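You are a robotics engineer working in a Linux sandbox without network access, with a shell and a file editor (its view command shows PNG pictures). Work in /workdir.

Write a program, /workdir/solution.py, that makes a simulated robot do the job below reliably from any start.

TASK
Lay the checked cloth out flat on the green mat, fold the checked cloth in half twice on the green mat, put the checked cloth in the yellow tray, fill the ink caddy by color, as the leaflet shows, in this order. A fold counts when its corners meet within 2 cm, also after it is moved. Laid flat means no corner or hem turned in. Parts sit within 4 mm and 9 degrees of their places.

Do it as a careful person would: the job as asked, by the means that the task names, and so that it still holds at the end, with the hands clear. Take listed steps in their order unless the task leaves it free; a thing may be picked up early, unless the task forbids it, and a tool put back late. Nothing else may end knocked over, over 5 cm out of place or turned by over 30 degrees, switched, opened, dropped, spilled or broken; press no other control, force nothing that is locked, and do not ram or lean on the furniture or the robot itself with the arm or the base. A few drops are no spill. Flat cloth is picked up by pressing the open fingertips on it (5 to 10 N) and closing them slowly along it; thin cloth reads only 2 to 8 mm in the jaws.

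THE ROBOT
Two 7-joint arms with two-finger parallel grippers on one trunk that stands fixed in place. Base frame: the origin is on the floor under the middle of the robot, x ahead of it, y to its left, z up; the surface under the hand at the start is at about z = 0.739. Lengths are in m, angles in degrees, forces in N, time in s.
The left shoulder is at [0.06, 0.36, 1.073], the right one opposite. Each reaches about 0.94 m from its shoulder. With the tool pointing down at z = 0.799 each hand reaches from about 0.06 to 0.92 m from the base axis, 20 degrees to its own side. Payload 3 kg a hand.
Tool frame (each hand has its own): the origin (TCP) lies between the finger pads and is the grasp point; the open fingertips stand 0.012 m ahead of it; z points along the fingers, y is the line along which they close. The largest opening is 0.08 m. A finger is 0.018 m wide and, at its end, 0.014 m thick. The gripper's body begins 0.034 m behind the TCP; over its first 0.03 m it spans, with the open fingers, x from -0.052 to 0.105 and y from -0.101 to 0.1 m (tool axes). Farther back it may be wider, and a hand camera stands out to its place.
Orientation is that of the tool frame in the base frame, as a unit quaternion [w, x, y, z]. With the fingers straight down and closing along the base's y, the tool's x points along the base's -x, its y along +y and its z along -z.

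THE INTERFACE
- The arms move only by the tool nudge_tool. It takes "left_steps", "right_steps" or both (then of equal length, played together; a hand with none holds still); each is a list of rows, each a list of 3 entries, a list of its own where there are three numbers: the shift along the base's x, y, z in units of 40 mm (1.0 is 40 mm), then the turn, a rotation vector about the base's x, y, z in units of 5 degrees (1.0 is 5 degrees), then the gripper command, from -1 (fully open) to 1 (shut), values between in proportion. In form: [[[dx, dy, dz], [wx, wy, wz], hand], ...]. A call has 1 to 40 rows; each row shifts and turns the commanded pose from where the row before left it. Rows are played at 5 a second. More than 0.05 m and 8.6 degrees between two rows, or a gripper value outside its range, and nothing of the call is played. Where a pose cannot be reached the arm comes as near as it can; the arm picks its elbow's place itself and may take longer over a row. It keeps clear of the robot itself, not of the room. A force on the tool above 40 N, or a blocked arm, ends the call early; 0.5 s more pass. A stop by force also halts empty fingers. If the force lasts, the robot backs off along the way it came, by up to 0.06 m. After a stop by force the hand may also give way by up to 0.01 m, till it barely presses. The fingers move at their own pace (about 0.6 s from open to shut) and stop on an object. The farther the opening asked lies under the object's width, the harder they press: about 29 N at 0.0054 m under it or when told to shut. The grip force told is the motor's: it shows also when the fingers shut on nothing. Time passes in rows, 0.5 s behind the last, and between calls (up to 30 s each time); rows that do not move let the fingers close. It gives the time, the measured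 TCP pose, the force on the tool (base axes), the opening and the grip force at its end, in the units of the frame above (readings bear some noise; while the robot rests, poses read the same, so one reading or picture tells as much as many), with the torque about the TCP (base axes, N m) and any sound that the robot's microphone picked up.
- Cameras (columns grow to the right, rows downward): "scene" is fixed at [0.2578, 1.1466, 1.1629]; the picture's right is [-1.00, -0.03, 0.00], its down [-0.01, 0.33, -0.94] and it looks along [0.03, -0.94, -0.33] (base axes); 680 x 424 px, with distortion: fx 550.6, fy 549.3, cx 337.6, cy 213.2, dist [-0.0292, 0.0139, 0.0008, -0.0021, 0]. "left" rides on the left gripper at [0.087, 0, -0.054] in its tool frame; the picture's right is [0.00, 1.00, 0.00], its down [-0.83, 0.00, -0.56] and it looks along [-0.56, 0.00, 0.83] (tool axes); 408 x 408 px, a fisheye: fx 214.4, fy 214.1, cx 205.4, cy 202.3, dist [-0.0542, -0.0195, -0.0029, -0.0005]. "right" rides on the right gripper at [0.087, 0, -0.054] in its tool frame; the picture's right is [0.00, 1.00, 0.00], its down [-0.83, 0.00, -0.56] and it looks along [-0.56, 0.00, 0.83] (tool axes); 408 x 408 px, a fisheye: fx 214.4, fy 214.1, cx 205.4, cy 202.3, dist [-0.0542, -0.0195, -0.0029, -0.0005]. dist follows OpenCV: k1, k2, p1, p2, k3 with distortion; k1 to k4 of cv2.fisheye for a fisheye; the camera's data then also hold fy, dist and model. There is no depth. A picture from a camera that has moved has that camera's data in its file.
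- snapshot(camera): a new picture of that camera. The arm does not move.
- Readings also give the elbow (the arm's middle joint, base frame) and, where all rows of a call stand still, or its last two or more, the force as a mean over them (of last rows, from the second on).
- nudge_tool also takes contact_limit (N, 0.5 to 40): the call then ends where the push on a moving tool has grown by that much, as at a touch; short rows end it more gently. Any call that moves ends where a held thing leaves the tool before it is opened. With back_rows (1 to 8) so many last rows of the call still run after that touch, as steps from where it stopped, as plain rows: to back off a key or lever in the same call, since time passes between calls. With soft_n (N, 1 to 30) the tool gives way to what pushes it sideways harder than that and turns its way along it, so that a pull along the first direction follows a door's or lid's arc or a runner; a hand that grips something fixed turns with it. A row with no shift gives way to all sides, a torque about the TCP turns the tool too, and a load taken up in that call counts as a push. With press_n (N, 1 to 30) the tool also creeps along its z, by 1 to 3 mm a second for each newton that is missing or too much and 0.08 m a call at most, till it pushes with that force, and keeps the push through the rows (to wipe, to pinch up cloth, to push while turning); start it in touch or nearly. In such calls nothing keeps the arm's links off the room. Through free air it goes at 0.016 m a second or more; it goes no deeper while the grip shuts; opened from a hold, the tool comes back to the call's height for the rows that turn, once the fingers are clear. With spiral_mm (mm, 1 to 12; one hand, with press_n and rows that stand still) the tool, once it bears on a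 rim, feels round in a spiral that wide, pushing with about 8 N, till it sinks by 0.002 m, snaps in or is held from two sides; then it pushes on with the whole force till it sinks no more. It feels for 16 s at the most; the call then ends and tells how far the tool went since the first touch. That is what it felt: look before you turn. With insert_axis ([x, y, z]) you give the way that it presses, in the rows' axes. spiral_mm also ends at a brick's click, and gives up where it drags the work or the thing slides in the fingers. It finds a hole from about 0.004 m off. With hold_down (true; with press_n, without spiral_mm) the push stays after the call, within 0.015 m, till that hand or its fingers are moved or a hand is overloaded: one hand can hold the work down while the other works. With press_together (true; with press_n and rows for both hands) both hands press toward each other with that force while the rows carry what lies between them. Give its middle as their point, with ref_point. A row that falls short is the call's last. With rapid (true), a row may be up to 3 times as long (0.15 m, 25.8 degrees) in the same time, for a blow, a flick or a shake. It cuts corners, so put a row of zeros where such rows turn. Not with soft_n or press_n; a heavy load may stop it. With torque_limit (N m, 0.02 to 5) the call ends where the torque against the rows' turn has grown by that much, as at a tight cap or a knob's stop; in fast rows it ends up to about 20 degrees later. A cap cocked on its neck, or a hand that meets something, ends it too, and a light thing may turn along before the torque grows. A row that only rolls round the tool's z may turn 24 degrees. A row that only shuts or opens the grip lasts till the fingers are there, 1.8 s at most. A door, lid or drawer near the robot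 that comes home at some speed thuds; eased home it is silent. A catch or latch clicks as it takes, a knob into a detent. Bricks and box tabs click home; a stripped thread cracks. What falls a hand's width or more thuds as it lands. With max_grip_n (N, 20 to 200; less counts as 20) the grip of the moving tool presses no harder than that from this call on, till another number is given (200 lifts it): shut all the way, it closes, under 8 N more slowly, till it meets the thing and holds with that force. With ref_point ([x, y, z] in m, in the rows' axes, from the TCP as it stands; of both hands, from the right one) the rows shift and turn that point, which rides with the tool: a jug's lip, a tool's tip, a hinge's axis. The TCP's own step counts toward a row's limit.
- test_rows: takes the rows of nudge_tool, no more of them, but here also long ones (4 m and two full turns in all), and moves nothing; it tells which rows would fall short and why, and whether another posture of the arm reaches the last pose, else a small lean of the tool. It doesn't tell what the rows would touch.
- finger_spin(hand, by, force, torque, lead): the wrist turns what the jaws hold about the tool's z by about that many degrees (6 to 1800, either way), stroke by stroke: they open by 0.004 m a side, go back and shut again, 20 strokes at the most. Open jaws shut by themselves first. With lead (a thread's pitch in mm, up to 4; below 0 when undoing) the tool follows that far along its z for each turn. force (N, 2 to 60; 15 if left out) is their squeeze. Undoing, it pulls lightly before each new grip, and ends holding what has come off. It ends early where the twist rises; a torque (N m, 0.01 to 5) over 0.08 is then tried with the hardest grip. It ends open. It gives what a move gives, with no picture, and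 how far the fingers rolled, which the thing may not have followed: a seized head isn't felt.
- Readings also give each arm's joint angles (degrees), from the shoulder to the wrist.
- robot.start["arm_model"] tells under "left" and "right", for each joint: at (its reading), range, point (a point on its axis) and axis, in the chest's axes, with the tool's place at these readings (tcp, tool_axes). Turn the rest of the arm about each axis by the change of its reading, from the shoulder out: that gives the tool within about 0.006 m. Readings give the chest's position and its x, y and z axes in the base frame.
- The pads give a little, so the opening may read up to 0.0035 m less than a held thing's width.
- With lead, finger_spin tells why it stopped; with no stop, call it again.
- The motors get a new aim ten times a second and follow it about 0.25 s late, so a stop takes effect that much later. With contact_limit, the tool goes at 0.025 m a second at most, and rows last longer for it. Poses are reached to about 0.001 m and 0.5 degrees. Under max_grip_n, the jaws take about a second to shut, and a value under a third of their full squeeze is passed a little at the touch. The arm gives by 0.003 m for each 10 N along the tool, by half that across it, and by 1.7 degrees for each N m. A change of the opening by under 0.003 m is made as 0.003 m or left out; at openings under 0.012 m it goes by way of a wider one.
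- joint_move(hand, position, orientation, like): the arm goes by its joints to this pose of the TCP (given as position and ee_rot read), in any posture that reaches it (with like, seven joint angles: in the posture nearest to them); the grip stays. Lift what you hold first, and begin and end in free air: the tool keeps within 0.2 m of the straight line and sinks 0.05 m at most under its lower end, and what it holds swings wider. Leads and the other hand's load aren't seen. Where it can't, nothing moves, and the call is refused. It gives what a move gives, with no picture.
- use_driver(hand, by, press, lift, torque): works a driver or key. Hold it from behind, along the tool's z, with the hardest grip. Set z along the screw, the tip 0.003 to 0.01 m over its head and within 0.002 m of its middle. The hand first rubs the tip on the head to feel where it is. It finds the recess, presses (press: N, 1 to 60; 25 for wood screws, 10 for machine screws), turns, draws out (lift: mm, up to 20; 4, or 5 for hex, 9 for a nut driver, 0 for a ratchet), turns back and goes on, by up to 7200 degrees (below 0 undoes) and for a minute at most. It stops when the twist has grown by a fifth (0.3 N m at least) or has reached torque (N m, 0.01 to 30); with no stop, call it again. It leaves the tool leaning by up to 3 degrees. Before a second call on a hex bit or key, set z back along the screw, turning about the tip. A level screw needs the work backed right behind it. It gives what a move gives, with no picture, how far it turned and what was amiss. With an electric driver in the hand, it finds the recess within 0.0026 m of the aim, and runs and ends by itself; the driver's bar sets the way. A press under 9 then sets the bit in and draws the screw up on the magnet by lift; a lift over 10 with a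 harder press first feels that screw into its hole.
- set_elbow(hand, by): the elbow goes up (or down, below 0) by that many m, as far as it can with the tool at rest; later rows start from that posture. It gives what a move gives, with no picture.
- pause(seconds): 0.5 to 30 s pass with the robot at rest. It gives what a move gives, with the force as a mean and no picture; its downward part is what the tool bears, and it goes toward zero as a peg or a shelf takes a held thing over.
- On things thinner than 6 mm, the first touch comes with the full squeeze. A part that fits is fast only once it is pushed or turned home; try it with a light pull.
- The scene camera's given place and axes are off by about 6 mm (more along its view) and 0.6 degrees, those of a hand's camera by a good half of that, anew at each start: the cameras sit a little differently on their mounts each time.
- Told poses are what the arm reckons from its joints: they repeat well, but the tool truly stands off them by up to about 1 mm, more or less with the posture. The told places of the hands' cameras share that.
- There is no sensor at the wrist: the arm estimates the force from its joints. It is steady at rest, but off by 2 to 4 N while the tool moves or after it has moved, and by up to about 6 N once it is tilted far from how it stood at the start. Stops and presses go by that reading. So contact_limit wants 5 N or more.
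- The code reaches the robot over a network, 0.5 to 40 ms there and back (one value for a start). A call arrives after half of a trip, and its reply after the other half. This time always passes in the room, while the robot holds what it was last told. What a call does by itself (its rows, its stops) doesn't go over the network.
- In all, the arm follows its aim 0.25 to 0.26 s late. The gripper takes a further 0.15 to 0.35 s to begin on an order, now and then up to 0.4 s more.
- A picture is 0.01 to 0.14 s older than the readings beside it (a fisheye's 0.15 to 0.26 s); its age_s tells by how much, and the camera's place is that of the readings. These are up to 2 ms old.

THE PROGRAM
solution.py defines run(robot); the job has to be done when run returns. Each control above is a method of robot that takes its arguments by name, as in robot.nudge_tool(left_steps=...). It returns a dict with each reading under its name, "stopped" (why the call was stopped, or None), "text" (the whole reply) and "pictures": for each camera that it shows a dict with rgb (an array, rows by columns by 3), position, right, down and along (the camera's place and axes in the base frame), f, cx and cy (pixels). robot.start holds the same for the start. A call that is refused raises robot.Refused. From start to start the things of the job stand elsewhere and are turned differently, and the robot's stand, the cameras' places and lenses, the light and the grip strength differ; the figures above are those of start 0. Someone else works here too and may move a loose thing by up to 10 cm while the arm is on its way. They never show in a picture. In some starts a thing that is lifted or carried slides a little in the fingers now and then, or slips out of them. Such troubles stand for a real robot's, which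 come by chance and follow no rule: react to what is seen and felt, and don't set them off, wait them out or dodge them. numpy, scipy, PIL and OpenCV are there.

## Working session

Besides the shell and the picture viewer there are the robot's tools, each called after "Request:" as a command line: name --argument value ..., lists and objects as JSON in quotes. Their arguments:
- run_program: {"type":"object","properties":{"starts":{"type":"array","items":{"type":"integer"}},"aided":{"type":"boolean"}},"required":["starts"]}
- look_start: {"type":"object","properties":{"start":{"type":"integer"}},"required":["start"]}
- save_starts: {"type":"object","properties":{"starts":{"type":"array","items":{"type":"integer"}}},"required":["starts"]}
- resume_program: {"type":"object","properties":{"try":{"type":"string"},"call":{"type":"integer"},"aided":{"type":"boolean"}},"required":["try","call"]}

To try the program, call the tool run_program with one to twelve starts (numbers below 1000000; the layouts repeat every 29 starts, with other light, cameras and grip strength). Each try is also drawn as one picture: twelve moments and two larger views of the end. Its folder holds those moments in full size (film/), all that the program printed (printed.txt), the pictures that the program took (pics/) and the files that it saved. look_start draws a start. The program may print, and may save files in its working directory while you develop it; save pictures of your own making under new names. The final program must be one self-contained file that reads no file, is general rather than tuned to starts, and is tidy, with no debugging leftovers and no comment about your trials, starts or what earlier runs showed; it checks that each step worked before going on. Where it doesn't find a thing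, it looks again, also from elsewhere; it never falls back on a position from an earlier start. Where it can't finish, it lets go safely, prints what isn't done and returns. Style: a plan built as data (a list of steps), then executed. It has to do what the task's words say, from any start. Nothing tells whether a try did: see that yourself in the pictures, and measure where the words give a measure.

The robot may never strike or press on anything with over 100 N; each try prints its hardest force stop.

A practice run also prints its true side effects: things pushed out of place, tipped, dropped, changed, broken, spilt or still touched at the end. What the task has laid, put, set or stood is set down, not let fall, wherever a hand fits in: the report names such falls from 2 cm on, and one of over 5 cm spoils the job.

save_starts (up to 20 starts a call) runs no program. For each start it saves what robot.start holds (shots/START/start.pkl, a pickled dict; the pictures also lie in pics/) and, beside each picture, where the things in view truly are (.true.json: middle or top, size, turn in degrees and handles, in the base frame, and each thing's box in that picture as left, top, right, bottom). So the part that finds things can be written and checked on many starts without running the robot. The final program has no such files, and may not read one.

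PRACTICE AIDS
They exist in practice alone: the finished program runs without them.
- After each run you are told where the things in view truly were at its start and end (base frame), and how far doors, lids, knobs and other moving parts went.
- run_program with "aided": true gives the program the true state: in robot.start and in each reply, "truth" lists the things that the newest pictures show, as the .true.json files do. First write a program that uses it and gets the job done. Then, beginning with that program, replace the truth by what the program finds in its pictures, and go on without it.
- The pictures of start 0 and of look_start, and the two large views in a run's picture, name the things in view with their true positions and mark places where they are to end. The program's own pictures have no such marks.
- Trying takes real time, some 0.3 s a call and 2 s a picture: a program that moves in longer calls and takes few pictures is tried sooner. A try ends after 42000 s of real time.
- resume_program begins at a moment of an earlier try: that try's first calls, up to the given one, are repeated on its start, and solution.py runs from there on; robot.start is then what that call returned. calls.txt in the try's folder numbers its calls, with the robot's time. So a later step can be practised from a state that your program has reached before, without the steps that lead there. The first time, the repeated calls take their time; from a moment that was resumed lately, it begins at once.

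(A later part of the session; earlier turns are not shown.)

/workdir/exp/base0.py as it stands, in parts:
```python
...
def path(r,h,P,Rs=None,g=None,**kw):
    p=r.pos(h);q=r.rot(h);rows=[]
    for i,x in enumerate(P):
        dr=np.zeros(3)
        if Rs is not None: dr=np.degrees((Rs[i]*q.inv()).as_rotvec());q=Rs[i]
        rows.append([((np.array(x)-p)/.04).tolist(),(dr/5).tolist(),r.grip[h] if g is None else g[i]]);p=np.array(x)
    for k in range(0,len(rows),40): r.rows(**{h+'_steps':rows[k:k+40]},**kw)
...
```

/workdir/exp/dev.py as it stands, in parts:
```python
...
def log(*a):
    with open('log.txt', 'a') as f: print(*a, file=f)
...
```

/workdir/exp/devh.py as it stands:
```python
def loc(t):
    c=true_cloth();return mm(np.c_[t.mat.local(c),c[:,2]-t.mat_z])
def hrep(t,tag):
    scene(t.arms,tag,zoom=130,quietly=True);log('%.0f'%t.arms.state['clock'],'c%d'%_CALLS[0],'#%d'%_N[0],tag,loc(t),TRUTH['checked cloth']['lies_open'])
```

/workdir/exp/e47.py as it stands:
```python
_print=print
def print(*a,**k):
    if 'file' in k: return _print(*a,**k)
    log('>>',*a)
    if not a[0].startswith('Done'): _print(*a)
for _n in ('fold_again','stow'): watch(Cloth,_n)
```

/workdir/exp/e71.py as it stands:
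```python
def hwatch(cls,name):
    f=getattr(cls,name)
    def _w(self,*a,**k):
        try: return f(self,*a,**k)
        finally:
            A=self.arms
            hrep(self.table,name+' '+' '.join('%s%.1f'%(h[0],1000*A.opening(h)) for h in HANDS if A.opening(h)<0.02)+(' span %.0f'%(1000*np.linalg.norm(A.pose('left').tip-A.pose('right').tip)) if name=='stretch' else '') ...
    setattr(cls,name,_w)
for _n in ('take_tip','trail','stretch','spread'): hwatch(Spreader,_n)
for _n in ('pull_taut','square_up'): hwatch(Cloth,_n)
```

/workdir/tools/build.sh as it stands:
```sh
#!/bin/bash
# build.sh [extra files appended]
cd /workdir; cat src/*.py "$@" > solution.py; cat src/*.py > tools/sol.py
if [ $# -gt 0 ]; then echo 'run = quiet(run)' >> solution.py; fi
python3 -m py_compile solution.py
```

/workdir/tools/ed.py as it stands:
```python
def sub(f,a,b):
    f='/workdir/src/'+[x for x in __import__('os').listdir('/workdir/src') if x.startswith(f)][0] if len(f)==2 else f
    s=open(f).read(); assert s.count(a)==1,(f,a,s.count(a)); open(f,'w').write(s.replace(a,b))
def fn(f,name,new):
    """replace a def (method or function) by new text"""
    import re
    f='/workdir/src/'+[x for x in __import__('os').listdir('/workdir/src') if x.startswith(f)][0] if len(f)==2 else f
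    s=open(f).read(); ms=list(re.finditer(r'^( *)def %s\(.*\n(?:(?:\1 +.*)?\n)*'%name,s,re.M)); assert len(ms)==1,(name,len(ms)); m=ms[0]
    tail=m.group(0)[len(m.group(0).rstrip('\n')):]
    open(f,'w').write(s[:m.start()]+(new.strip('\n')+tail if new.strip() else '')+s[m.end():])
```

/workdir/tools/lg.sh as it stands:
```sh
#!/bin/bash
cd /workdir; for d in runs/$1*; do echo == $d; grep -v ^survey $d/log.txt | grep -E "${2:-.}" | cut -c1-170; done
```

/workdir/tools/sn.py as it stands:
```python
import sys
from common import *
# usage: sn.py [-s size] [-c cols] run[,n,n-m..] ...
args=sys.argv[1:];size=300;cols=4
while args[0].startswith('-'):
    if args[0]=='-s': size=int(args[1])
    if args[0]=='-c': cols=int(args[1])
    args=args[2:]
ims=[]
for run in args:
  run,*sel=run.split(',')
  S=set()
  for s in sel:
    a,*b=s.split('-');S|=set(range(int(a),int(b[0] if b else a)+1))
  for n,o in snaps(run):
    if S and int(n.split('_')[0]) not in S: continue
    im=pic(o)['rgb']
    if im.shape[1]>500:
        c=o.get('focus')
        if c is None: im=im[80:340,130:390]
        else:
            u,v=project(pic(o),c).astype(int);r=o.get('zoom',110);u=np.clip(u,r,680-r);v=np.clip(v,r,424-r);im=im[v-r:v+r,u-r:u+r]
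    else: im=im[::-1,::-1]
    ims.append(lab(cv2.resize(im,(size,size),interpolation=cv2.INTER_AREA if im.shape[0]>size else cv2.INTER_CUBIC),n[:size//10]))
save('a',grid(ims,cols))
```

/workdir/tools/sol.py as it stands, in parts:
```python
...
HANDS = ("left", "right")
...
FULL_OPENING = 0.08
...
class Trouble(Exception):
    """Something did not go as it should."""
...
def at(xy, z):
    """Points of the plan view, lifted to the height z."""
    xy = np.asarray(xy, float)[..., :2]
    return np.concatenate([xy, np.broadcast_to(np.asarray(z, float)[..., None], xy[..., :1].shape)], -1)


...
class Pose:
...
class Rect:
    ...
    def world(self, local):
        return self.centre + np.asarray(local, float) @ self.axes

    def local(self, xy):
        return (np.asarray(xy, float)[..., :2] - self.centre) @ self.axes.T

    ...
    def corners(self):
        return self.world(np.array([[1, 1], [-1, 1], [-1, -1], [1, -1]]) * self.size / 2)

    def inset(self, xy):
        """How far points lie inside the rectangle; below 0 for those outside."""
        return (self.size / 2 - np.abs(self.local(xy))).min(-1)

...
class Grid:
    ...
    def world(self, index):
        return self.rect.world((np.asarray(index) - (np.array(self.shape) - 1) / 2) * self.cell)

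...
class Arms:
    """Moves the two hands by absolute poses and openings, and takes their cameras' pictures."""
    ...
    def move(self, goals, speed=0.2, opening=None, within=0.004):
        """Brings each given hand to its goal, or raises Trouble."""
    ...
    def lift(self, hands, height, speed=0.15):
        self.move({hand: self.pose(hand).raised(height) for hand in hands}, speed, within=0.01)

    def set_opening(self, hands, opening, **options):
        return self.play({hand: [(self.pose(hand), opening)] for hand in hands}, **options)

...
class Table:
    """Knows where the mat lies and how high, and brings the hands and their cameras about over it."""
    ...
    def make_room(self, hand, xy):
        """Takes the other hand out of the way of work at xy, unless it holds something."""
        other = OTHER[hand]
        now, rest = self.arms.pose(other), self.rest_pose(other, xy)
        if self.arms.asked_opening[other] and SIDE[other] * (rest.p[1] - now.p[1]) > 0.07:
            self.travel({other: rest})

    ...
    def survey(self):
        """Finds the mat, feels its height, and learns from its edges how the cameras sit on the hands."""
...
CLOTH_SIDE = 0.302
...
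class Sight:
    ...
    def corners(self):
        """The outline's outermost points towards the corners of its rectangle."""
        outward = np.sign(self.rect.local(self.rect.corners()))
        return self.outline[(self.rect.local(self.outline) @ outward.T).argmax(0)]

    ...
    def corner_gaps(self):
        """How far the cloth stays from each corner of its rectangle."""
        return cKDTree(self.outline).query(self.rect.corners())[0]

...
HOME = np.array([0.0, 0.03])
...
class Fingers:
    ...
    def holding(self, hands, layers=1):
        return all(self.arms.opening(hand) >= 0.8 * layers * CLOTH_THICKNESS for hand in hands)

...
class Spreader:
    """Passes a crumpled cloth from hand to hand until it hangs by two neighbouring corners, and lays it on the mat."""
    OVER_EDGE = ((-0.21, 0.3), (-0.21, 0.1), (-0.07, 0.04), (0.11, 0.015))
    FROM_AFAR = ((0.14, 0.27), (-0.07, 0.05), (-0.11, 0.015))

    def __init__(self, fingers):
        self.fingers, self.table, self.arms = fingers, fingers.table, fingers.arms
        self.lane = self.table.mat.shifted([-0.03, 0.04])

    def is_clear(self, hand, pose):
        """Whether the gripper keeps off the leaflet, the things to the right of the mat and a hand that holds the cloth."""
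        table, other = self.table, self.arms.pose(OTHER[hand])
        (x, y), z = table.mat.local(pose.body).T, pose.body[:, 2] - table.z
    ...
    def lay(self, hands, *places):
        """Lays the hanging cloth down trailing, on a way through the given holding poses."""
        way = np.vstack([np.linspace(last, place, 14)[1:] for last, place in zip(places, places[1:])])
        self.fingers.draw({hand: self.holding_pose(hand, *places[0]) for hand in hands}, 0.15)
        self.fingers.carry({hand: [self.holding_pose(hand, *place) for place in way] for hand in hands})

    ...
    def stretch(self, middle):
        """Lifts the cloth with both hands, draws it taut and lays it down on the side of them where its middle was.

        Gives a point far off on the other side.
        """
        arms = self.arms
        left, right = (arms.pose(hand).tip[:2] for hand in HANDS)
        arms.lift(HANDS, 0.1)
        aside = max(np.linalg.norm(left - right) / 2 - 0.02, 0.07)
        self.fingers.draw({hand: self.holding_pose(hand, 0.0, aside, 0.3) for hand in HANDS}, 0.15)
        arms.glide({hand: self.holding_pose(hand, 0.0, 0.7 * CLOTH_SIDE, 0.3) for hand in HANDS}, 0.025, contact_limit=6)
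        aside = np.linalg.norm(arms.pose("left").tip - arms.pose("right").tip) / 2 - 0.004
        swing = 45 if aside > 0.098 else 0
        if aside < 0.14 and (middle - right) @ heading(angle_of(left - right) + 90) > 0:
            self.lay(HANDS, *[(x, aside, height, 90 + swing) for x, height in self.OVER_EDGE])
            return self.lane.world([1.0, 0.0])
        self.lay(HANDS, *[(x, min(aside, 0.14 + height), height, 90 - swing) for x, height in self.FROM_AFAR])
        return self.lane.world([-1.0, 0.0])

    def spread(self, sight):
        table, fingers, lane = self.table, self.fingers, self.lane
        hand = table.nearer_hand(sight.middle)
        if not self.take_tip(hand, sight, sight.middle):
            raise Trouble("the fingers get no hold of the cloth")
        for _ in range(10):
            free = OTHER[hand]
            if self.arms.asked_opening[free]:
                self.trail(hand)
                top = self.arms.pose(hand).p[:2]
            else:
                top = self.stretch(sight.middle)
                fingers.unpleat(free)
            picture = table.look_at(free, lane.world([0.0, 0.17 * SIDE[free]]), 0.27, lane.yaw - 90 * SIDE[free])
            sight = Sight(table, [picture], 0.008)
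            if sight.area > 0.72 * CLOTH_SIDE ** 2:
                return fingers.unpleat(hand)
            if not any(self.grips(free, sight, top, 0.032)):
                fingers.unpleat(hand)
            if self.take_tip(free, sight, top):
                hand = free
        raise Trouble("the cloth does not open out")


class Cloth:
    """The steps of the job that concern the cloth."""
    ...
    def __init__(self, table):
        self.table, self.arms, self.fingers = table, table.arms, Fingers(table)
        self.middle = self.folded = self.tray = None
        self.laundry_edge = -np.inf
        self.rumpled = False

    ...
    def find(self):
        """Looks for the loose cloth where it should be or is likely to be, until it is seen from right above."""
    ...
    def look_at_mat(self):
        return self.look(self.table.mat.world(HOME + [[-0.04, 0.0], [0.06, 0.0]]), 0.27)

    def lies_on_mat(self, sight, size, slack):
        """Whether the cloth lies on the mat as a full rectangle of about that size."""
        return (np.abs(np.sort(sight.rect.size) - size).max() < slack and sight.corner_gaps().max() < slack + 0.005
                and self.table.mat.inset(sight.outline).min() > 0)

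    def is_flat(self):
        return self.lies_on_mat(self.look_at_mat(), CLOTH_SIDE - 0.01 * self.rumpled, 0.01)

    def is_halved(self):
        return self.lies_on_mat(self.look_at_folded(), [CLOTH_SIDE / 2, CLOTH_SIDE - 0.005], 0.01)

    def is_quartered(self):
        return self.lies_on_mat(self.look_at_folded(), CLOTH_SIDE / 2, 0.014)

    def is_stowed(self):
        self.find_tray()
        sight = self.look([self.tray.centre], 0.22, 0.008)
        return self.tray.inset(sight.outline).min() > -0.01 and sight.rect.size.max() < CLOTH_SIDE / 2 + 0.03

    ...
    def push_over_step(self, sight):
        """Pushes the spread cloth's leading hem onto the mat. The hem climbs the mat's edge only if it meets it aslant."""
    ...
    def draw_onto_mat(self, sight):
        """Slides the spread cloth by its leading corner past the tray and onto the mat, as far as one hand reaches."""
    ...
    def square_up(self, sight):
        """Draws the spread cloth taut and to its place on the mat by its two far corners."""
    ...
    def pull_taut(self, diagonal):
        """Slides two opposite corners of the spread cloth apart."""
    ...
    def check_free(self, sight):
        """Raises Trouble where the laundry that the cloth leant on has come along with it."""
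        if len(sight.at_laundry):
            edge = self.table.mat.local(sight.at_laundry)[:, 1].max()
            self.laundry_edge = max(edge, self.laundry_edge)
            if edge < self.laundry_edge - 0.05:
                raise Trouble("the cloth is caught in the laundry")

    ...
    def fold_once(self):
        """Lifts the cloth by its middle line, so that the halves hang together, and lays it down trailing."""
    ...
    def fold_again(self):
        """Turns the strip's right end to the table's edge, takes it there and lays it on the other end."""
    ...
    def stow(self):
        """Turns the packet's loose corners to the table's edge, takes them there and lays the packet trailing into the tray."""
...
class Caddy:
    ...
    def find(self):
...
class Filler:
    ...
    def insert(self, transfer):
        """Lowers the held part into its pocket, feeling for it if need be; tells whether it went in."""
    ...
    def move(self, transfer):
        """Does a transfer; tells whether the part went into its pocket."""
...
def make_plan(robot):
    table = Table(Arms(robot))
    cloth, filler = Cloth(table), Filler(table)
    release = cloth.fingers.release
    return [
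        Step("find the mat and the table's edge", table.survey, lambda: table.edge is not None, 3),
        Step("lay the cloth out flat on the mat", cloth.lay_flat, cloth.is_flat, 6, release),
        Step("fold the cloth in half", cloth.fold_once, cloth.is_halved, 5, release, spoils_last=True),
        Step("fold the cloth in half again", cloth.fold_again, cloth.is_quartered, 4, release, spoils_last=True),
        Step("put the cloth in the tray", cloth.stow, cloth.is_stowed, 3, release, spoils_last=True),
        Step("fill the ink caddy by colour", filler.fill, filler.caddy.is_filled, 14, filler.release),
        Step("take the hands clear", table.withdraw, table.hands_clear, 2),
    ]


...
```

Request:
run_program --starts '[4,15,20,33]' --aided true

```text
start 4: the program ran to its end; ended at 527 s after 273 calls; force stops 0; side effects: none; picture: runs/146_start4/film.png
truly, at the start (base frame, m): checked cloth middle [0.459, 0.283, 0.761], its own corners [[0.43, 0.4, 0.743], [0.415, 0.201, 0.745], [0.528, 0.315, 0.743], [0.445, 0.331, 0.752]], 25% lying open; green mat top [0.61, -0.038, 0.744], turned -83.0 degrees; yellow tray top [0.729, 0.317, 0.746], turned -102.0 degrees; pink ink cube middle [0.5, -0.355, 0.753], turned -6.0 degrees; pink dauber middle [0.592, -0.385, 0.768], turned -74.0 degrees; pink ink refill middle [0.61, -0.32, 0.772], turned -174.0 degrees; yellow ink cube middle [0.474, -0.425, 0.753], turned 15.0 degrees; yellow dauber middle [0.569, -0.329, 0.768], turned -80.0 degrees; yellow ink refill middle [0.499, -0.478, 0.772], turned 162.0 degrees; blue ink cube middle [0.558, -0.269, 0.753], turned 104.0 degrees; blue dauber middle [0.641, -0.384, 0.768], turned 95.0 degrees; blue ink refill middle [0.518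, -0.402, 0.772], turned 6.0 degrees; oak ink caddy middle [0.744, -0.349, 0.753], turned -83.0 degrees; yellow tray middle [0.729, 0.317, 0.756], turned -102.0 degrees; folded blue baby t-shirt middle [0.537, 0.552, 0.771]; folded blue baby t-shirt middle [0.532, 0.546, 0.752]
truly, at the end (base frame, m): checked cloth middle [0.525, 0.018, 0.751], its own corners [[0.482, -0.184, 0.76], [0.691, -0.031, 0.758], [0.578, 0.156, 0.745], [0.444, 0.026, 0.745]], 70% lying open; green mat top [0.61, -0.038, 0.744], turned -83.0 degrees; yellow tray top [0.729, 0.317, 0.746], turned -102.0 degrees; pink ink cube middle [0.5, -0.355, 0.753], turned -6.0 degrees; pink ink refill middle [0.61, -0.32, 0.772], turned -174.0 degrees; yellow ink cube middle [0.474, -0.425, 0.753], turned 15.0 degrees; yellow dauber middle [0.569, -0.329, 0.768], turned -80.0 degrees; yellow ink refill middle [0.499, -0.478, 0.772], turned 162.0 degrees; blue ink cube middle [0.558, -0.269, 0.753], turned 104.0 degrees; blue dauber middle [0.641, -0.384, 0.768], turned 95.0 degrees; blue ink refill middle [0.518, -0.402, 0.772], turned 6.0 degrees; ink caddy leaflet middle [0.929, -0.032, 0.875], turned -89.0 degrees; folded blue baby t-shirt middle [0.537, 0.552, 0.771]; folded blue baby t-shirt middle [0.532, 0.546, 0.752]; yellow tray middle [0.729, 0.317, 0.756], turned -102.0 degrees; oak ink caddy middle [0.744, -0.349, 0.753], turned -83.0 degrees
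Trouble: the cloth does not open out
Not done: lay the cloth out flat on the mat

start 15: the program ran to its end; ended at 702 s after 342 calls; force stops 0; side effects: none; picture: runs/146_start15/film.png
truly, at the start (base frame, m): checked cloth middle [0.547, 0.201, 0.765], its own corners [[0.527, 0.331, 0.75], [0.519, 0.13, 0.749], [0.642, 0.208, 0.747], [0.578, 0.262, 0.747]], 26% lying open; green mat top [0.688, -0.1, 0.749], turned -86.0 degrees; yellow tray top [0.824, 0.239, 0.751], turned -95.0 degrees; pink ink cube middle [0.557, -0.442, 0.757], turned 174.0 degrees; pink dauber middle [0.677, -0.5, 0.773], turned -111.0 degrees; pink ink refill middle [0.663, -0.362, 0.777], turned -86.0 degrees; yellow ink cube middle [0.575, -0.513, 0.757], turned -66.0 degrees; yellow dauber middle [0.609, -0.378, 0.773], turned -64.0 degrees; yellow ink refill middle [0.675, -0.407, 0.777], turned -60.0 degrees; blue ink cube middle [0.546, -0.364, 0.757], turned -92.0 degrees; blue dauber middle [0.627, -0.434, 0.773], turned -62.0 degrees; blue ink refill middle [0.638, -0.322, 0.777], turned -125.0 degrees; yellow tray middle [0.824, 0.239, 0.761], turned -95.0 degrees
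truly, at the end (base frame, m): checked cloth middle [0.727, -0.112, 0.758], its own corners [[0.77, 0.098, 0.762], [0.752, -0.138, 0.761], [0.633, -0.279, 0.749], [0.743, -0.158, 0.75]], 36% lying open; green mat top [0.688, -0.1, 0.749], turned -86.0 degrees; yellow tray top [0.824, 0.239, 0.751], turned -95.0 degrees; pink ink cube middle [0.557, -0.442, 0.757], turned 174.0 degrees; pink dauber middle [0.677, -0.5, 0.773], turned -111.0 degrees; pink ink refill middle [0.663, -0.362, 0.777], turned -86.0 degrees; yellow ink cube middle [0.575, -0.513, 0.757], turned -66.0 degrees; yellow dauber middle [0.609, -0.378, 0.773], turned -64.0 degrees; yellow ink refill middle [0.675, -0.407, 0.777], turned -60.0 degrees; blue ink cube middle [0.546, -0.364, 0.757], turned -92.0 degrees; blue dauber middle [0.627, -0.434, 0.773], turned -62.0 degrees; blue ink refill middle [0.638, -0.322, 0.777], turned -125.0 degrees; ink caddy leaflet middle [1.036, -0.1, 0.879], turned -99.0 degrees; yellow tray middle [0.824, 0.239, 0.761], turned -95.0 degrees; folded blue baby t-shirt middle [0.645, 0.493, 0.775]; folded blue baby t-shirt middle [0.64, 0.486, 0.756]
Trouble: the cloth does not open out
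Not done: lay the cloth out flat on the mat

start 20: the program ran to its end; ended at 136 s after 80 calls; force stops 0; side effects: ink cloth on the floor; picture: runs/146_start20/film.png
truly, at the start (base frame, m): checked cloth middle [0.365, -0.148, 0.772], its own corners [[0.359, -0.089, 0.749], [0.354, -0.134, 0.746], [0.391, -0.185, 0.747], [0.411, -0.096, 0.746]], 22% lying open; green mat top [0.472, -0.456, 0.747], turned -86.0 degrees; yellow tray top [0.594, -0.098, 0.749], turned -84.0 degrees; pink ink cube middle [0.314, -0.757, 0.756], turned 128.0 degrees; pink dauber middle [0.401, -0.723, 0.771], turned -113.0 degrees; pink ink refill middle [0.326, -0.813, 0.775], turned 95.0 degrees; yellow ink cube middle [0.376, -0.866, 0.756], turned -80.0 degrees; yellow dauber middle [0.467, -0.869, 0.771], turned 129.0 degrees; yellow ink refill middle [0.474, -0.804, 0.775], turned 166.0 degrees; blue ink cube middle [0.314, -0.697, 0.756], turned 89.0 degrees; blue dauber middle [0.461, -0.751, 0.771], turned -101.0 degrees; blue ink refill middle [0.33, -0.9, 0.775], turned 113.0 degrees; folded blue baby t-shirt middle [0.429, 0.137, 0.774]; folded blue baby t-shirt middle [0.424, 0.13, 0.755]; oak ink caddy middle [0.589, -0.774, 0.756], turned -86.0 degrees; ink caddy leaflet middle [0.809, -0.489, 0.878], turned -95.0 degrees
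truly, at the end (base frame, m): checked cloth middle [0.266, -0.454, 0.013], its own corners [[0.277, -0.595, 0.006], [0.155, -0.377, 0.006], [0.249, -0.302, 0.006], [0.26, -0.497, 0.006]], 39% lying open; green mat top [0.472, -0.456, 0.747], turned -86.0 degrees; yellow tray top [0.594, -0.098, 0.749], turned -84.0 degrees; pink ink cube middle [0.314, -0.757, 0.756], turned 128.0 degrees; pink dauber middle [0.401, -0.723, 0.771], turned -113.0 degrees; pink ink refill middle [0.326, -0.813, 0.775], turned 95.0 degrees; yellow ink cube middle [0.376, -0.866, 0.756], turned -80.0 degrees; yellow dauber middle [0.467, -0.869, 0.771], turned 129.0 degrees; yellow ink refill middle [0.474, -0.804, 0.775], turned 166.0 degrees; blue ink cube middle [0.314, -0.697, 0.756], turned 89.0 degrees; blue dauber middle [0.461, -0.751, 0.771], turned -101.0 degrees; blue ink refill middle [0.33, -0.9, 0.775], turned 113.0 degrees; ink caddy leaflet middle [0.809, -0.489, 0.878], turned -95.0 degrees; folded blue baby t-shirt middle [0.429, 0.137, 0.774]; folded blue baby t-shirt middle [0.424, 0.13, 0.755]; yellow tray middle [0.594, -0.098, 0.759], turned -84.0 degrees
Trouble: a hand cannot reach its goal
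Trouble: the cloth is not to be seen
Not done: lay the cloth out flat on the mat

start 33: the program ran to its end; ended at 467 s after 244 calls; force stops 0; side effects: none; picture: runs/146_start33/film.png
truly, at the start (base frame, m): checked cloth middle [0.459, 0.283, 0.761], its own corners [[0.43, 0.4, 0.743], [0.415, 0.201, 0.745], [0.528, 0.315, 0.743], [0.445, 0.331, 0.752]], 25% lying open; green mat top [0.61, -0.038, 0.744], turned -83.0 degrees; yellow tray top [0.729, 0.317, 0.746], turned -102.0 degrees; pink ink cube middle [0.5, -0.355, 0.753], turned -6.0 degrees; pink dauber middle [0.592, -0.385, 0.768], turned -74.0 degrees; pink ink refill middle [0.61, -0.32, 0.772], turned -174.0 degrees; yellow ink cube middle [0.474, -0.425, 0.753], turned 15.0 degrees; yellow dauber middle [0.569, -0.329, 0.768], turned -80.0 degrees; yellow ink refill middle [0.499, -0.478, 0.772], turned 162.0 degrees; blue ink cube middle [0.558, -0.269, 0.753], turned 104.0 degrees; blue dauber middle [0.641, -0.384, 0.768], turned 95.0 degrees; blue ink refill middle [0.518, -0.402, 0.772], turned 6.0 degrees; oak ink caddy middle [0.744, -0.349, 0.753], turned -83.0 degrees; yellow tray middle [0.729, 0.317, 0.756], turned -102.0 degrees; ink caddy leaflet middle [0.929, -0.032, 0.875], turned -89.0 degrees
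truly, at the end (base frame, m): checked cloth middle [0.614, 0.044, 0.748], its own corners [[0.719, -0.119, 0.751], [0.72, 0.077, 0.747], [0.465, 0.185, 0.743], [0.667, 0.061, 0.747]], 44% lying open; green mat top [0.61, -0.038, 0.744], turned -83.0 degrees; yellow tray top [0.729, 0.317, 0.746], turned -102.0 degrees; pink ink cube middle [0.5, -0.355, 0.753], turned -6.0 degrees; pink ink refill middle [0.61, -0.32, 0.772], turned -174.0 degrees; yellow ink cube middle [0.474, -0.425, 0.753], turned 15.0 degrees; yellow dauber middle [0.569, -0.329, 0.768], turned -80.0 degrees; yellow ink refill middle [0.499, -0.478, 0.772], turned 162.0 degrees; blue ink cube middle [0.558, -0.269, 0.753], turned 104.0 degrees; blue dauber middle [0.641, -0.384, 0.768], turned 95.0 degrees; blue ink refill middle [0.518, -0.402, 0.772], turned 6.0 degrees; ink caddy leaflet middle [0.929, -0.032, 0.875], turned -89.0 degrees; folded blue baby t-shirt middle [0.537, 0.552, 0.771]; folded blue baby t-shirt middle [0.532, 0.546, 0.752]; yellow tray middle [0.729, 0.317, 0.756], turned -102.0 degrees; oak ink caddy middle [0.744, -0.349, 0.753], turned -83.0 degrees
Trouble: a hand cannot reach its goal
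Not done: lay the cloth out flat on the mat
```

```bash
cd /workdir && tools/lg.sh 146 | grep -v -E " pinch | unpleat | slide |take_tip|Done: find" | sed -E 's/^   sight.*(size.*) yaw [-0-9.]+/      \1/' | cut -c1-140
```

```text
== runs/146_start15
      size [163,127] area 0.21 gaps [7,4,37,24]
81 c45 #15 trail l3.7 [[-22,217,42],[-60,61,2],[-29,-120,6],[22,54,2]] 0.32
      size [121,328] area 0.43 gaps [26,33,39,10]
116 c61 #19 stretch l3.6 r2.7 span 312 [[-162,223,21],[-79,26,2],[-152,-127,36],[17,77,2]] 0.37
      size [129,322] area 0.39 gaps [66,4,7,63]
159 c84 #24 stretch l8.4 r2.6 span 232 [[-175,197,12],[-170,-96,3],[90,-89,37],[90,167,19]] 0.79
      size [257,291] area 0.80 gaps [16,4,2,1]
180 c98 #28 spread  [[-177,196,12],[-170,-95,3],[111,-99,12],[99,166,2]] 0.85
      size [209,281] area 0.65 gaps [0,16,15,2]
224 c116 #32 trail r2.9 [[-70,255,9],[-31,42,7],[-32,-113,47],[-27,47,2]] 0.44
      size [122,359] area 0.46 gaps [17,30,13,62]
260 c133 #36 stretch l3.7 r2.7 span 314 [[-159,230,24],[-82,22,2],[-148,-124,31],[-70,42,2]] 0.34
      size [121,333] area 0.36 gaps [67,3,2,66]
304 c155 #41 stretch l3.6 r3.9 span 231 [[109,181,21],[58,-59,10],[-26,-181,9],[46,-93,3]] 0.25
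      size [60,375] area 0.26 gaps [20,15,4,16]
348 c178 #46 stretch l3.7 r3.9 span 183 [[57,207,27],[67,-28,13],[-56,-148,13],[33,-59,2]] 0.28
      size [86,343] area 0.29 gaps [51,2,7,42]
396 c201 #51 stretch l3.6 r5.0 span 245 [[-211,199,22],[-48,38,2],[-115,-66,10],[-40,46,2]] 0.3
      size [112,264] area 0.28 gaps [51,1,11,48]
445 c224 #56 stretch l4.3 r5.0 span 180 [[-40,220,18],[13,101,6],[87,-21,8],[10,107,5]] 0.23
      size [70,283] area 0.21 gaps [12,1,17,5]
488 c246 #61 stretch l4.3 r3.3 span 174 [[-36,223,18],[33,71,4],[128,-60,2],[31,70,2]] 0.23
      size [76,317] area 0.20 gaps [36,1,2,55]
549 c269 #66 stretch l2.7 r3.2 span 264 [[-171,215,9],[-61,3,3],[-123,-142,2],[-66,-6,2]] 0.27
      size [100,354] area 0.32 gaps [75,5,2,73]
605 c292 #71 stretch l2.7 r5.3 span 214 [[122,174,13],[65,-55,17],[-65,-170,15],[55,-74,2]] 0.3
      size [90,370] area 0.32 gaps [13,41,1,42]
651 c315 #76 stretch l2.6 r5.0 span 221 [[108,184,31],[62,-56,16],[-64,-176,16],[56,-78,4]] 0.3
      size [95,388] area 0.36 gaps [47,6,3,49]
686 c332 #81 spread l2.6 r4.4 [[108,184,31],[55,-43,12],[-56,-167,2],[47,-61,4]] 0.32
>> Trouble: the cloth does not open out
      size [91,375] area 0.35 gaps [53,10,6,51]
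>> Not done: lay the cloth out flat on the mat
== runs/146_start20
      size [120,141] area 0.18 gaps [28,1,16,4]
82 c45 #15 trail r4.6 [[-56,-82,15],[8,61,11],[-50,112,3],[-101,-47,2]] 0.26
      size [118,237] area 0.28 gaps [12,37,23,46]
   !! 108.8 draw.move.glide left hand out of reach, approached as far as the arm can: row 8 (row 8: the arm would meet the other arm; shor
   !! 109.5 draw.move.glide left hand out of reach, approached as far as the arm can: row 1 (row 1: the arm would meet the other arm; shor
   !! 110.2 draw.move.glide left hand out of reach, approached as far as the arm can: row 1 (row 1: the arm would meet the other arm; shor
   !! 111.0 stretch.lay.carry left hand out of reach, approached as far as the arm can: row 1 (row 1: the arm would meet the other arm; shor
111 c64 #19 stretch l4.3 r4.6 span 224 [[-259,-78,262],[-216,120,183],[-217,172,304],[-284,-75,205]] 0.16
   !! 112.5 land.move.glide right hand out of reach, approached as far as the arm can: row 1 (row 1: the arm would meet the other arm; sho
   !! 113.2 land.move.glide right hand out of reach, approached as far as the arm can: row 1 (row 1: the arm would meet the other arm; sho
   !! 114.0 land.move.glide right hand out of reach, approached as far as the arm can: row 1 (row 1: the arm would meet the other arm; sho
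114 c70 #21 spread l4.3 r4.6 [[-258,-78,257],[-219,122,181],[-216,172,304],[-282,-74,200]] 0.16
>> Trouble: a hand cannot reach its goal
>> Trouble: the cloth is not to be seen
>> Not done: lay the cloth out flat on the mat
== runs/146_start33
      size [126,160] area 0.21 gaps [3,35,7,23]
80 c45 #15 trail l5.2 [[-25,221,7],[-21,20,1],[33,-75,2],[-39,136,2]] 0.28
      size [90,277] area 0.29 gaps [17,4,6,1]
117 c62 #19 stretch l5.2 r2.6 span 253 [[-167,197,1],[-60,-35,1],[-80,-119,1],[-24,157,2]] 0.35
      size [130,293] area 0.39 gaps [25,9,10,38]
159 c84 #24 stretch l2.2 r2.6 span 276 [[-154,89,1],[-43,-116,6],[19,-73,4],[101,199,25]] 0.58
      size [202,266] area 0.58 gaps [6,0,44,31]
206 c108 #29 stretch l2.2 r2.6 span 213 [[-168,-100,11],[41,-80,5],[103,120,1],[-165,167,26]] 0.73
      size [249,260] area 0.69 gaps [22,1,4,22]
249 c130 #34 stretch l3.0 r2.6 span 312 [[-173,-149,11],[-4,45,23],[-153,209,25],[-8,34,1]] 0.33
      size [118,287] area 0.32 gaps [58,4,5,62]
292 c153 #39 stretch l3.0 r4.8 span 201 [[-148,-132,11],[92,-72,7],[94,153,25],[88,-84,12]] 0.4
      size [109,356] area 0.39 gaps [43,2,2,65]
339 c176 #44 stretch l3.3 r4.8 span 218 [[-151,-122,9],[92,-80,6],[105,182,17],[79,-89,9]] 0.36
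      size [120,352] area 0.36 gaps [96,10,1,66]
394 c199 #49 stretch l3.3 r3.7 span 312 [[-160,-138,20],[15,37,14],[-172,225,18],[-31,21,1]] 0.38
      size [116,447] area 0.39 gaps [55,13,64,139]
438 c222 #54 stretch l4.1 r3.3 span 213 [[99,-84,25],[97,165,37],[-151,221,0],[75,130,6]] 0.43
      size [127,333] area 0.39 gaps [65,2,11,68]
   !! 450.6 travel.move.glide right hand out of reach, approached as far as the arm can: row 9 (row 9: the arm would meet the other arm; sho
   !! 451.3 travel.move.glide right hand out of reach, approached as far as the arm can: row 1 (row 1: the arm would meet the other arm; sho
   !! 452.0 travel.move.glide right hand out of reach, approached as far as the arm can: row 1 (row 1: the arm would meet the other arm; sho
452 c235 #58 spread l4.1 [[105,-84,7],[97,165,37],[-151,222,0],[74,131,6]] 0.45
>> Trouble: a hand cannot reach its goal
      size [124,338] area 0.42 gaps [53,15,22,60]
>> Not done: lay the cloth out flat on the mat
== runs/146_start4
      size [126,160] area 0.21 gaps [2,34,8,24]
87 c48 #15 trail l4.3 [[-2,223,20],[-92,-26,4],[70,46,4],[-45,107,3]] 0.34
      size [132,266] area 0.37 gaps [38,6,17,35]
123 c65 #19 stretch l4.3 r3.6 span 239 [[-149,206,7],[-112,-64,2],[-15,-80,13],[-93,91,1]] 0.38
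      size [147,257] area 0.40 gaps [47,2,16,19]
168 c89 #24 stretch l2.2 r3.6 span 167 [[-180,6,9],[50,-15,1],[7,82,1],[-30,242,1]] 0.56
      size [234,227] area 0.53 gaps [25,58,29,8]
208 c111 #29 stretch l2.2 r2.4 span 285 [[-159,-130,28],[37,46,17],[-76,142,3],[-40,117,1]] 0.45
      size [163,355] area 0.49 gaps [36,4,1,124]
251 c133 #34 stretch l1.9 r2.6 span 208 [[106,-82,29],[88,181,8],[-164,163,1],[-169,-66,3]] 0.73
      size [263,245] area 0.70 gaps [1,1,2,9]
306 c155 #39 stretch l1.9 r2.6 span 292 [[67,74,15],[-175,185,10],[-40,-29,1],[-85,-102,1]] 0.52
      size [204,256] area 0.49 gaps [9,1,86,43]
351 c178 #44 stretch l2.6 r2.6 span 266 [[101,195,29],[-154,108,25],[-78,-159,2],[93,-36,1]] 0.69
      size [226,281] area 0.69 gaps [2,11,14,23]
395 c200 #49 stretch l2.6 r2.4 span 258 [[-162,190,28],[-106,-69,1],[-11,-110,1],[73,98,5]] 0.65
      size [224,271] area 0.67 gaps [19,12,2,32]
440 c223 #54 stretch l2.2 r2.4 span 227 [[-175,27,9],[47,-134,11],[-9,59,14],[17,230,8]] 0.63
      size [259,246] area 0.61 gaps [102,12,8,1]
480 c245 #59 stretch l2.2 r3.1 span 272 [[-152,-123,23],[75,8,12],[-9,196,1],[-136,101,1]] 0.59
      size [203,286] area 0.62 gaps [28,13,9,45]
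510 c263 #64 spread l1.9 r3.1 [[-152,-123,23],[77,10,26],[-8,197,1],[-157,84,1]] 0.65
>> Trouble: the cloth does not open out
      size [245,262] area 0.67 gaps [15,59,7,8]
>> Not done: lay the cloth out flat on the mat
```

```bash
cd /workdir/tools; ls ../runs/146_start15 | grep -E "snap02[6-9]"; ls ../runs/146_start4 | grep -E "snap03[5-7]|snap04[6]"; ls ../runs/146_start33 | grep -E "snap031"; python3 sn.py -s 400 -c 4 146_start15,29 146_start4,36,46 146_start33,31
```

```text
snap026_r_lay_flat.spread.pkl
snap027_s_unpleat.pkl
snap028_s_spread .pkl
snap029_r_find.look.pkl
snap035_s_unpleat.pkl
snap036_r_lay_flat.spread.pkl
snap037_s_pinch.pkl
snap046_r_lay_flat.spread.pkl
snap031_l_lay_flat.spread.pkl
```

View /workdir/v/a.png

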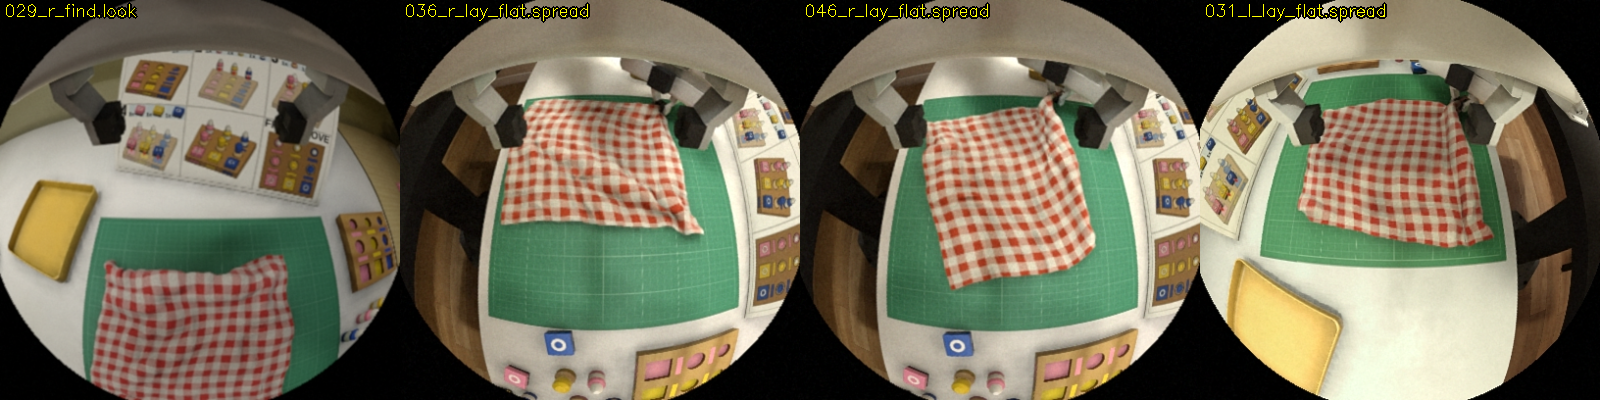

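```bash
cd /workdir && cat > exp/e82.py <<'EOF'
def run(robot):
    a=Arms(robot);t=Table(a);t.survey();c=Cloth(t);m=t.mat;f=c.fingers;c.rumpled=True
    a.asked_opening={h:0.08 for h in HANDS}
    for k in range(2):
        c.pull_taut([0,2]);c.pull_taut([1,3])
    c.square_up(c.look_at_mat());log(c.is_flat())
    c.fold_once();log(c.is_halved());c.fold_again();log(c.is_quartered());c.stow();log(c.is_stowed())
EOF
tools/build.sh exp/dev.py exp/devh.py exp/devc.py exp/e47.py exp/e71.py exp/e82.py
```

```text
(no output)
```

Request:
resume_program --try "146_start15" --call 98 --aided true

```text
start 15: the program ran to its end; ended at 477 s after 188 calls; force stops 0; side effects: ink cloth is still touched; picture: runs/147_start15/film.png
truly, at the start (base frame, m): checked cloth middle [0.547, 0.201, 0.765], its own corners [[0.527, 0.331, 0.75], [0.519, 0.13, 0.749], [0.642, 0.208, 0.747], [0.578, 0.262, 0.747]], 26% lying open; green mat top [0.688, -0.1, 0.749], turned -86.0 degrees; yellow tray top [0.824, 0.239, 0.751], turned -95.0 degrees; pink ink cube middle [0.557, -0.442, 0.757], turned 174.0 degrees; pink dauber middle [0.677, -0.5, 0.773], turned -111.0 degrees; pink ink refill middle [0.663, -0.362, 0.777], turned -86.0 degrees; yellow ink cube middle [0.575, -0.513, 0.757], turned -66.0 degrees; yellow dauber middle [0.609, -0.378, 0.773], turned -64.0 degrees; yellow ink refill middle [0.675, -0.407, 0.777], turned -60.0 degrees; blue ink cube middle [0.546, -0.364, 0.757], turned -92.0 degrees; blue dauber middle [0.627, -0.434, 0.773], turned -62.0 degrees; blue ink refill middle [0.638, -0.322, 0.777], turned -125.0 degrees; yellow tray middle [0.824, 0.239, 0.761], turned -95.0 degrees
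truly, at the end (base frame, m): checked cloth middle [0.551, -0.104, 0.757], its own corners [[0.479, -0.116, 0.772], [0.563, -0.126, 0.758], [0.472, -0.122, 0.785], [0.48, -0.098, 0.772]], 25% lying open; green mat top [0.688, -0.1, 0.749], turned -86.0 degrees; yellow tray top [0.824, 0.239, 0.751], turned -95.0 degrees; pink ink cube middle [0.557, -0.442, 0.757], turned 174.0 degrees; pink dauber middle [0.677, -0.5, 0.773], turned -111.0 degrees; pink ink refill middle [0.663, -0.362, 0.777], turned -86.0 degrees; yellow ink cube middle [0.575, -0.513, 0.757], turned -66.0 degrees; yellow dauber middle [0.609, -0.378, 0.773], turned -64.0 degrees; yellow ink refill middle [0.675, -0.407, 0.777], turned -60.0 degrees; blue ink cube middle [0.546, -0.364, 0.757], turned -92.0 degrees; blue dauber middle [0.627, -0.434, 0.773], turned -62.0 degrees; blue ink refill middle [0.638, -0.322, 0.777], turned -125.0 degrees; oak ink caddy middle [0.807, -0.418, 0.758], turned -86.0 degrees
CRASH Trouble('the fingers did not catch all layers of the cloth') [('stow', 1329), ('_t', 2339), ('_w', 2292), ('take_overhang', 960)]
```

```bash
cd /workdir && tools/lg.sh 147 | grep -v -E "pull_taut|square_up" | cut -c1-130
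```

```text
== runs/147_start15
   sight [1, 2] at [-39,41] size [268,286] yaw -1.4 area 0.87 gaps [3,9,7,3]
204 c15 #3 slide 4.0 3.7 sides [278, 294, 286, 268] top 30 0.89
   sight [5, 6] at [-30,42] size [274,293] yaw -1.2 area 0.90 gaps [6,6,1,9]
229 c32 #7 slide 4.0 3.7 sides [282, 297, 293, 272] top 28 0.92
   sight [9, 10] at [-28,43] size [281,295] yaw -0.6 area 0.93 gaps [1,9,3,1]
253 c49 #11 slide 4.0 4.0 sides [279, 295, 291, 275] top 16 0.93
   sight [13, 14] at [-16,49] size [288,292] yaw -1.2 area 0.94 gaps [5,5,1,1]
278 c66 #15 slide 4.0 3.9 sides [285, 296, 295, 278] top 17 0.94
   sight [17, 18] at [-13,49] size [292,294] yaw -2.4 area 0.95 gaps [8,7,2,1]
301 c83 #19 slide sides [282, 296, 296, 275] top 13 0.96
   sight [21, 22] at [8,35] size [291,294] yaw -3.0 area 0.95 gaps [15,9,1,1]
False
   sight [23, 24] at [8,35] size [292,294] yaw -2.8 area 0.95 gaps [15,10,0,1]
   sight [25] at [6,54] size [288,251] yaw -4.1 area 0.76 gaps [10,4,38,55]
   sight [26] at [10,37] size [293,291] yaw -2.8 area 0.80 gaps [68,77,2,6]
336 c107 #27 pinch 2.1 2.1 sides [252, 295, 237, 280] top 34 0.81
347 c113 #28 let_go HALF [[-1,22,-18],[7,4,-16]] top 27 0.48
366 c120 #29 pat HALF [[0,23,-18],[11,3,-15]] top 20 0.5
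   sight [30, 31] at [-63,29] size [148,292] yaw -2.0 area 0.48 gaps [4,4,6,6]
True
   hold right 90 0 -0.06 -10
   sight [32, 33] at [-62,29] size [148,292] yaw -2.3 area 0.48 gaps [6,4,6,5]
392 c136 #34 slide HALF [[23,1,-18],[7,-12,-15]] top 20 0.49
   sight [35] at [-59,-54] size [252,149] yaw 0.7 area 0.42 gaps [2,9,6,5]
   follow [0,2] 0.2
411 c149 #36 take_overhang 2.9 HALF [[23,2,-18],[-8,-8,-24]] top 33 0.48
   tilt 30
423 c154 #38 fold_again sides [27, 110, 113, 27] top 31 0.26
   sight [39] at [1,-55] size [158,149] yaw -0.4 area 0.26 gaps [8,5,3,5]
True
   hold left -90 0 0.00 20
   sight [42] at [1,-55] size [159,149] yaw -0.4 area 0.26 gaps [8,5,3,5]
457 c172 #43 slide sides [28, 109, 111, 26] top 31 0.27
   sight [44] at [-125,6] size [155,149] yaw 42.7 area 0.24 gaps [3,47,7,4]
   follow [-3,-1] -0.8
477 c186 #45 take_overhang 3.5 HALF [[-83,16,14],[10,23,-13]] top 38 0.25
   tilt 30
477 c188 #47 stow 3.5 HALF [[-83,16,14],[10,23,-13]] top 38 0.25
>> CRASH Trouble('the fingers did not catch all layers of the cloth') [('stow', 1329), ('_t', 2339), ('_w', 2292), ('take_overhang
```

```bash
cd /workdir && python3 - <<'EOF'
import sys; sys.path.insert(0,'tools')
from ed import *
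fn('60','release','''    def put_down(self, hand):
        """Brings the cloth that a hand holds down on the mat: the higher it hangs, the farther from the table's edge."""
        table, pose = self.table, self.arms.pose(hand)
        height = pose.p[2] - table.mat_z
        spot = table.mat.world(np.clip(table.mat.local(pose.p), [min(height - 0.23, 0.0), -0.1], 0.1))
        table.make_room(hand, spot)
        for level in (height, min(height, 0.03)):
            self.arms.move({hand: Pose(at(spot, table.mat_z + level), pose.r)}, 0.08, within=0.02)

    def release(self):
        """Lays down whatever cloth the fingers hold, and lifts them clear."""
        arms = self.arms
        shut = sorted((hand for hand in HANDS if not arms.asked_opening[hand]), key=arms.opening)
        for hand in shut:
            if hand == shut[-1] and self.holding([hand]):
                self.put_down(hand)
            arms.set_opening([hand], FULL_OPENING)
        for hand in HANDS:
            if arms.pose(hand).p[2] < self.table.z + 0.1:
                arms.lift([hand], 0.1)
''')
sub('63','''    OVER_EDGE = ((-0.21, 0.3), (-0.21, 0.1), (-0.07, 0.04), (0.11, 0.015))
    FROM_AFAR = ((0.14, 0.27), (-0.07, 0.05), (-0.11, 0.015))
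''','')
sub('63','''            self.lay(HANDS, *[(x, aside, height, 90 + swing) for x, height in self.OVER_EDGE])
            return self.lane.world([1.0, 0.0])
        self.lay(HANDS, *[(x, min(aside, 0.14 + height), height, 90 - swing) for x, height in self.FROM_AFAR])
        return self.lane.world([-1.0, 0.0])
''','''            near = max(0.31 - self.lane.centre[0], -0.21)
            sense, way = 1, ((near, 0.3), (near, 0.17), (0.0, 0.05), (0.11, 0.015))
        else:
            sense, way = -1, ((0.14, 0.27), (-0.07, 0.05), (-0.11, 0.015))
        self.lay(HANDS, *[(x, min(aside, 0.14 + height), height, 90 + sense * swing) for x, height in way])
        return self.lane.world([sense, 0.0])
''')
sub('63','if sight.area > 0.72 * CLOTH_SIDE ** 2:','if sight.area > 0.66 * CLOTH_SIDE ** 2 and sight.corner_gaps().max() < 0.03:')
sub('63','for _ in range(10):','for _ in range(8):')
fn('66','lay_flat','''    def bring_onto_mat(self):
        mat = self.table.mat
        for _ in range(6):
            sight = self.find()
            self.check_free(sight)
            corner = sight.corners()[3]
            if self.tucked or sight.area < 0.5 * CLOTH_SIDE ** 2:
                self.middle, self.creased = mat.world(HOME), True
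                Spreader(self.fingers).spread(sight)
                return
            if mat.inset(corner) < 0.012:
                self.push_over_step(sight)
            elif mat.local(corner)[1] > HOME[1] - CLOTH_SIDE / 2 + 0.02:
                self.draw_onto_mat(sight)
            else:
                return
        raise Trouble("the cloth does not come onto the mat")

    def lay_flat(self):
        self.bring_onto_mat()
        if self.creased:
            for diagonal in ([0, 2], [1, 3]) * 2:
                self.pull_taut(diagonal)
        self.square_up(self.look_at_mat())
''')
fn('66','is_flat','''    def is_flat(self):
        """Cloth that has been crumpled keeps its creases, and lies a little smaller for them."""
        sight, shrinkage = self.look_at_mat(), 0.007 * self.creased
        self.tucked = self.creased and sight.area < 0.88 * CLOTH_SIDE ** 2
        return self.lies_on_mat(sight, CLOTH_SIDE - shrinkage, 0.01 + shrinkage)
''')
sub('66','self.rumpled = False','self.creased = self.tucked = False')
sub('90','cloth.is_flat, 6','cloth.is_flat, 4')
EOF
cat exp/e52.py; tools/build.sh exp/dev.py exp/devh.py exp/devc.py exp/e47.py exp/e71.py exp/e52.py
```

```text
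_mp=make_plan
def make_plan(r):
    p=_mp(r)[:5]
    for s in p: s.attempts=1
    return p
```

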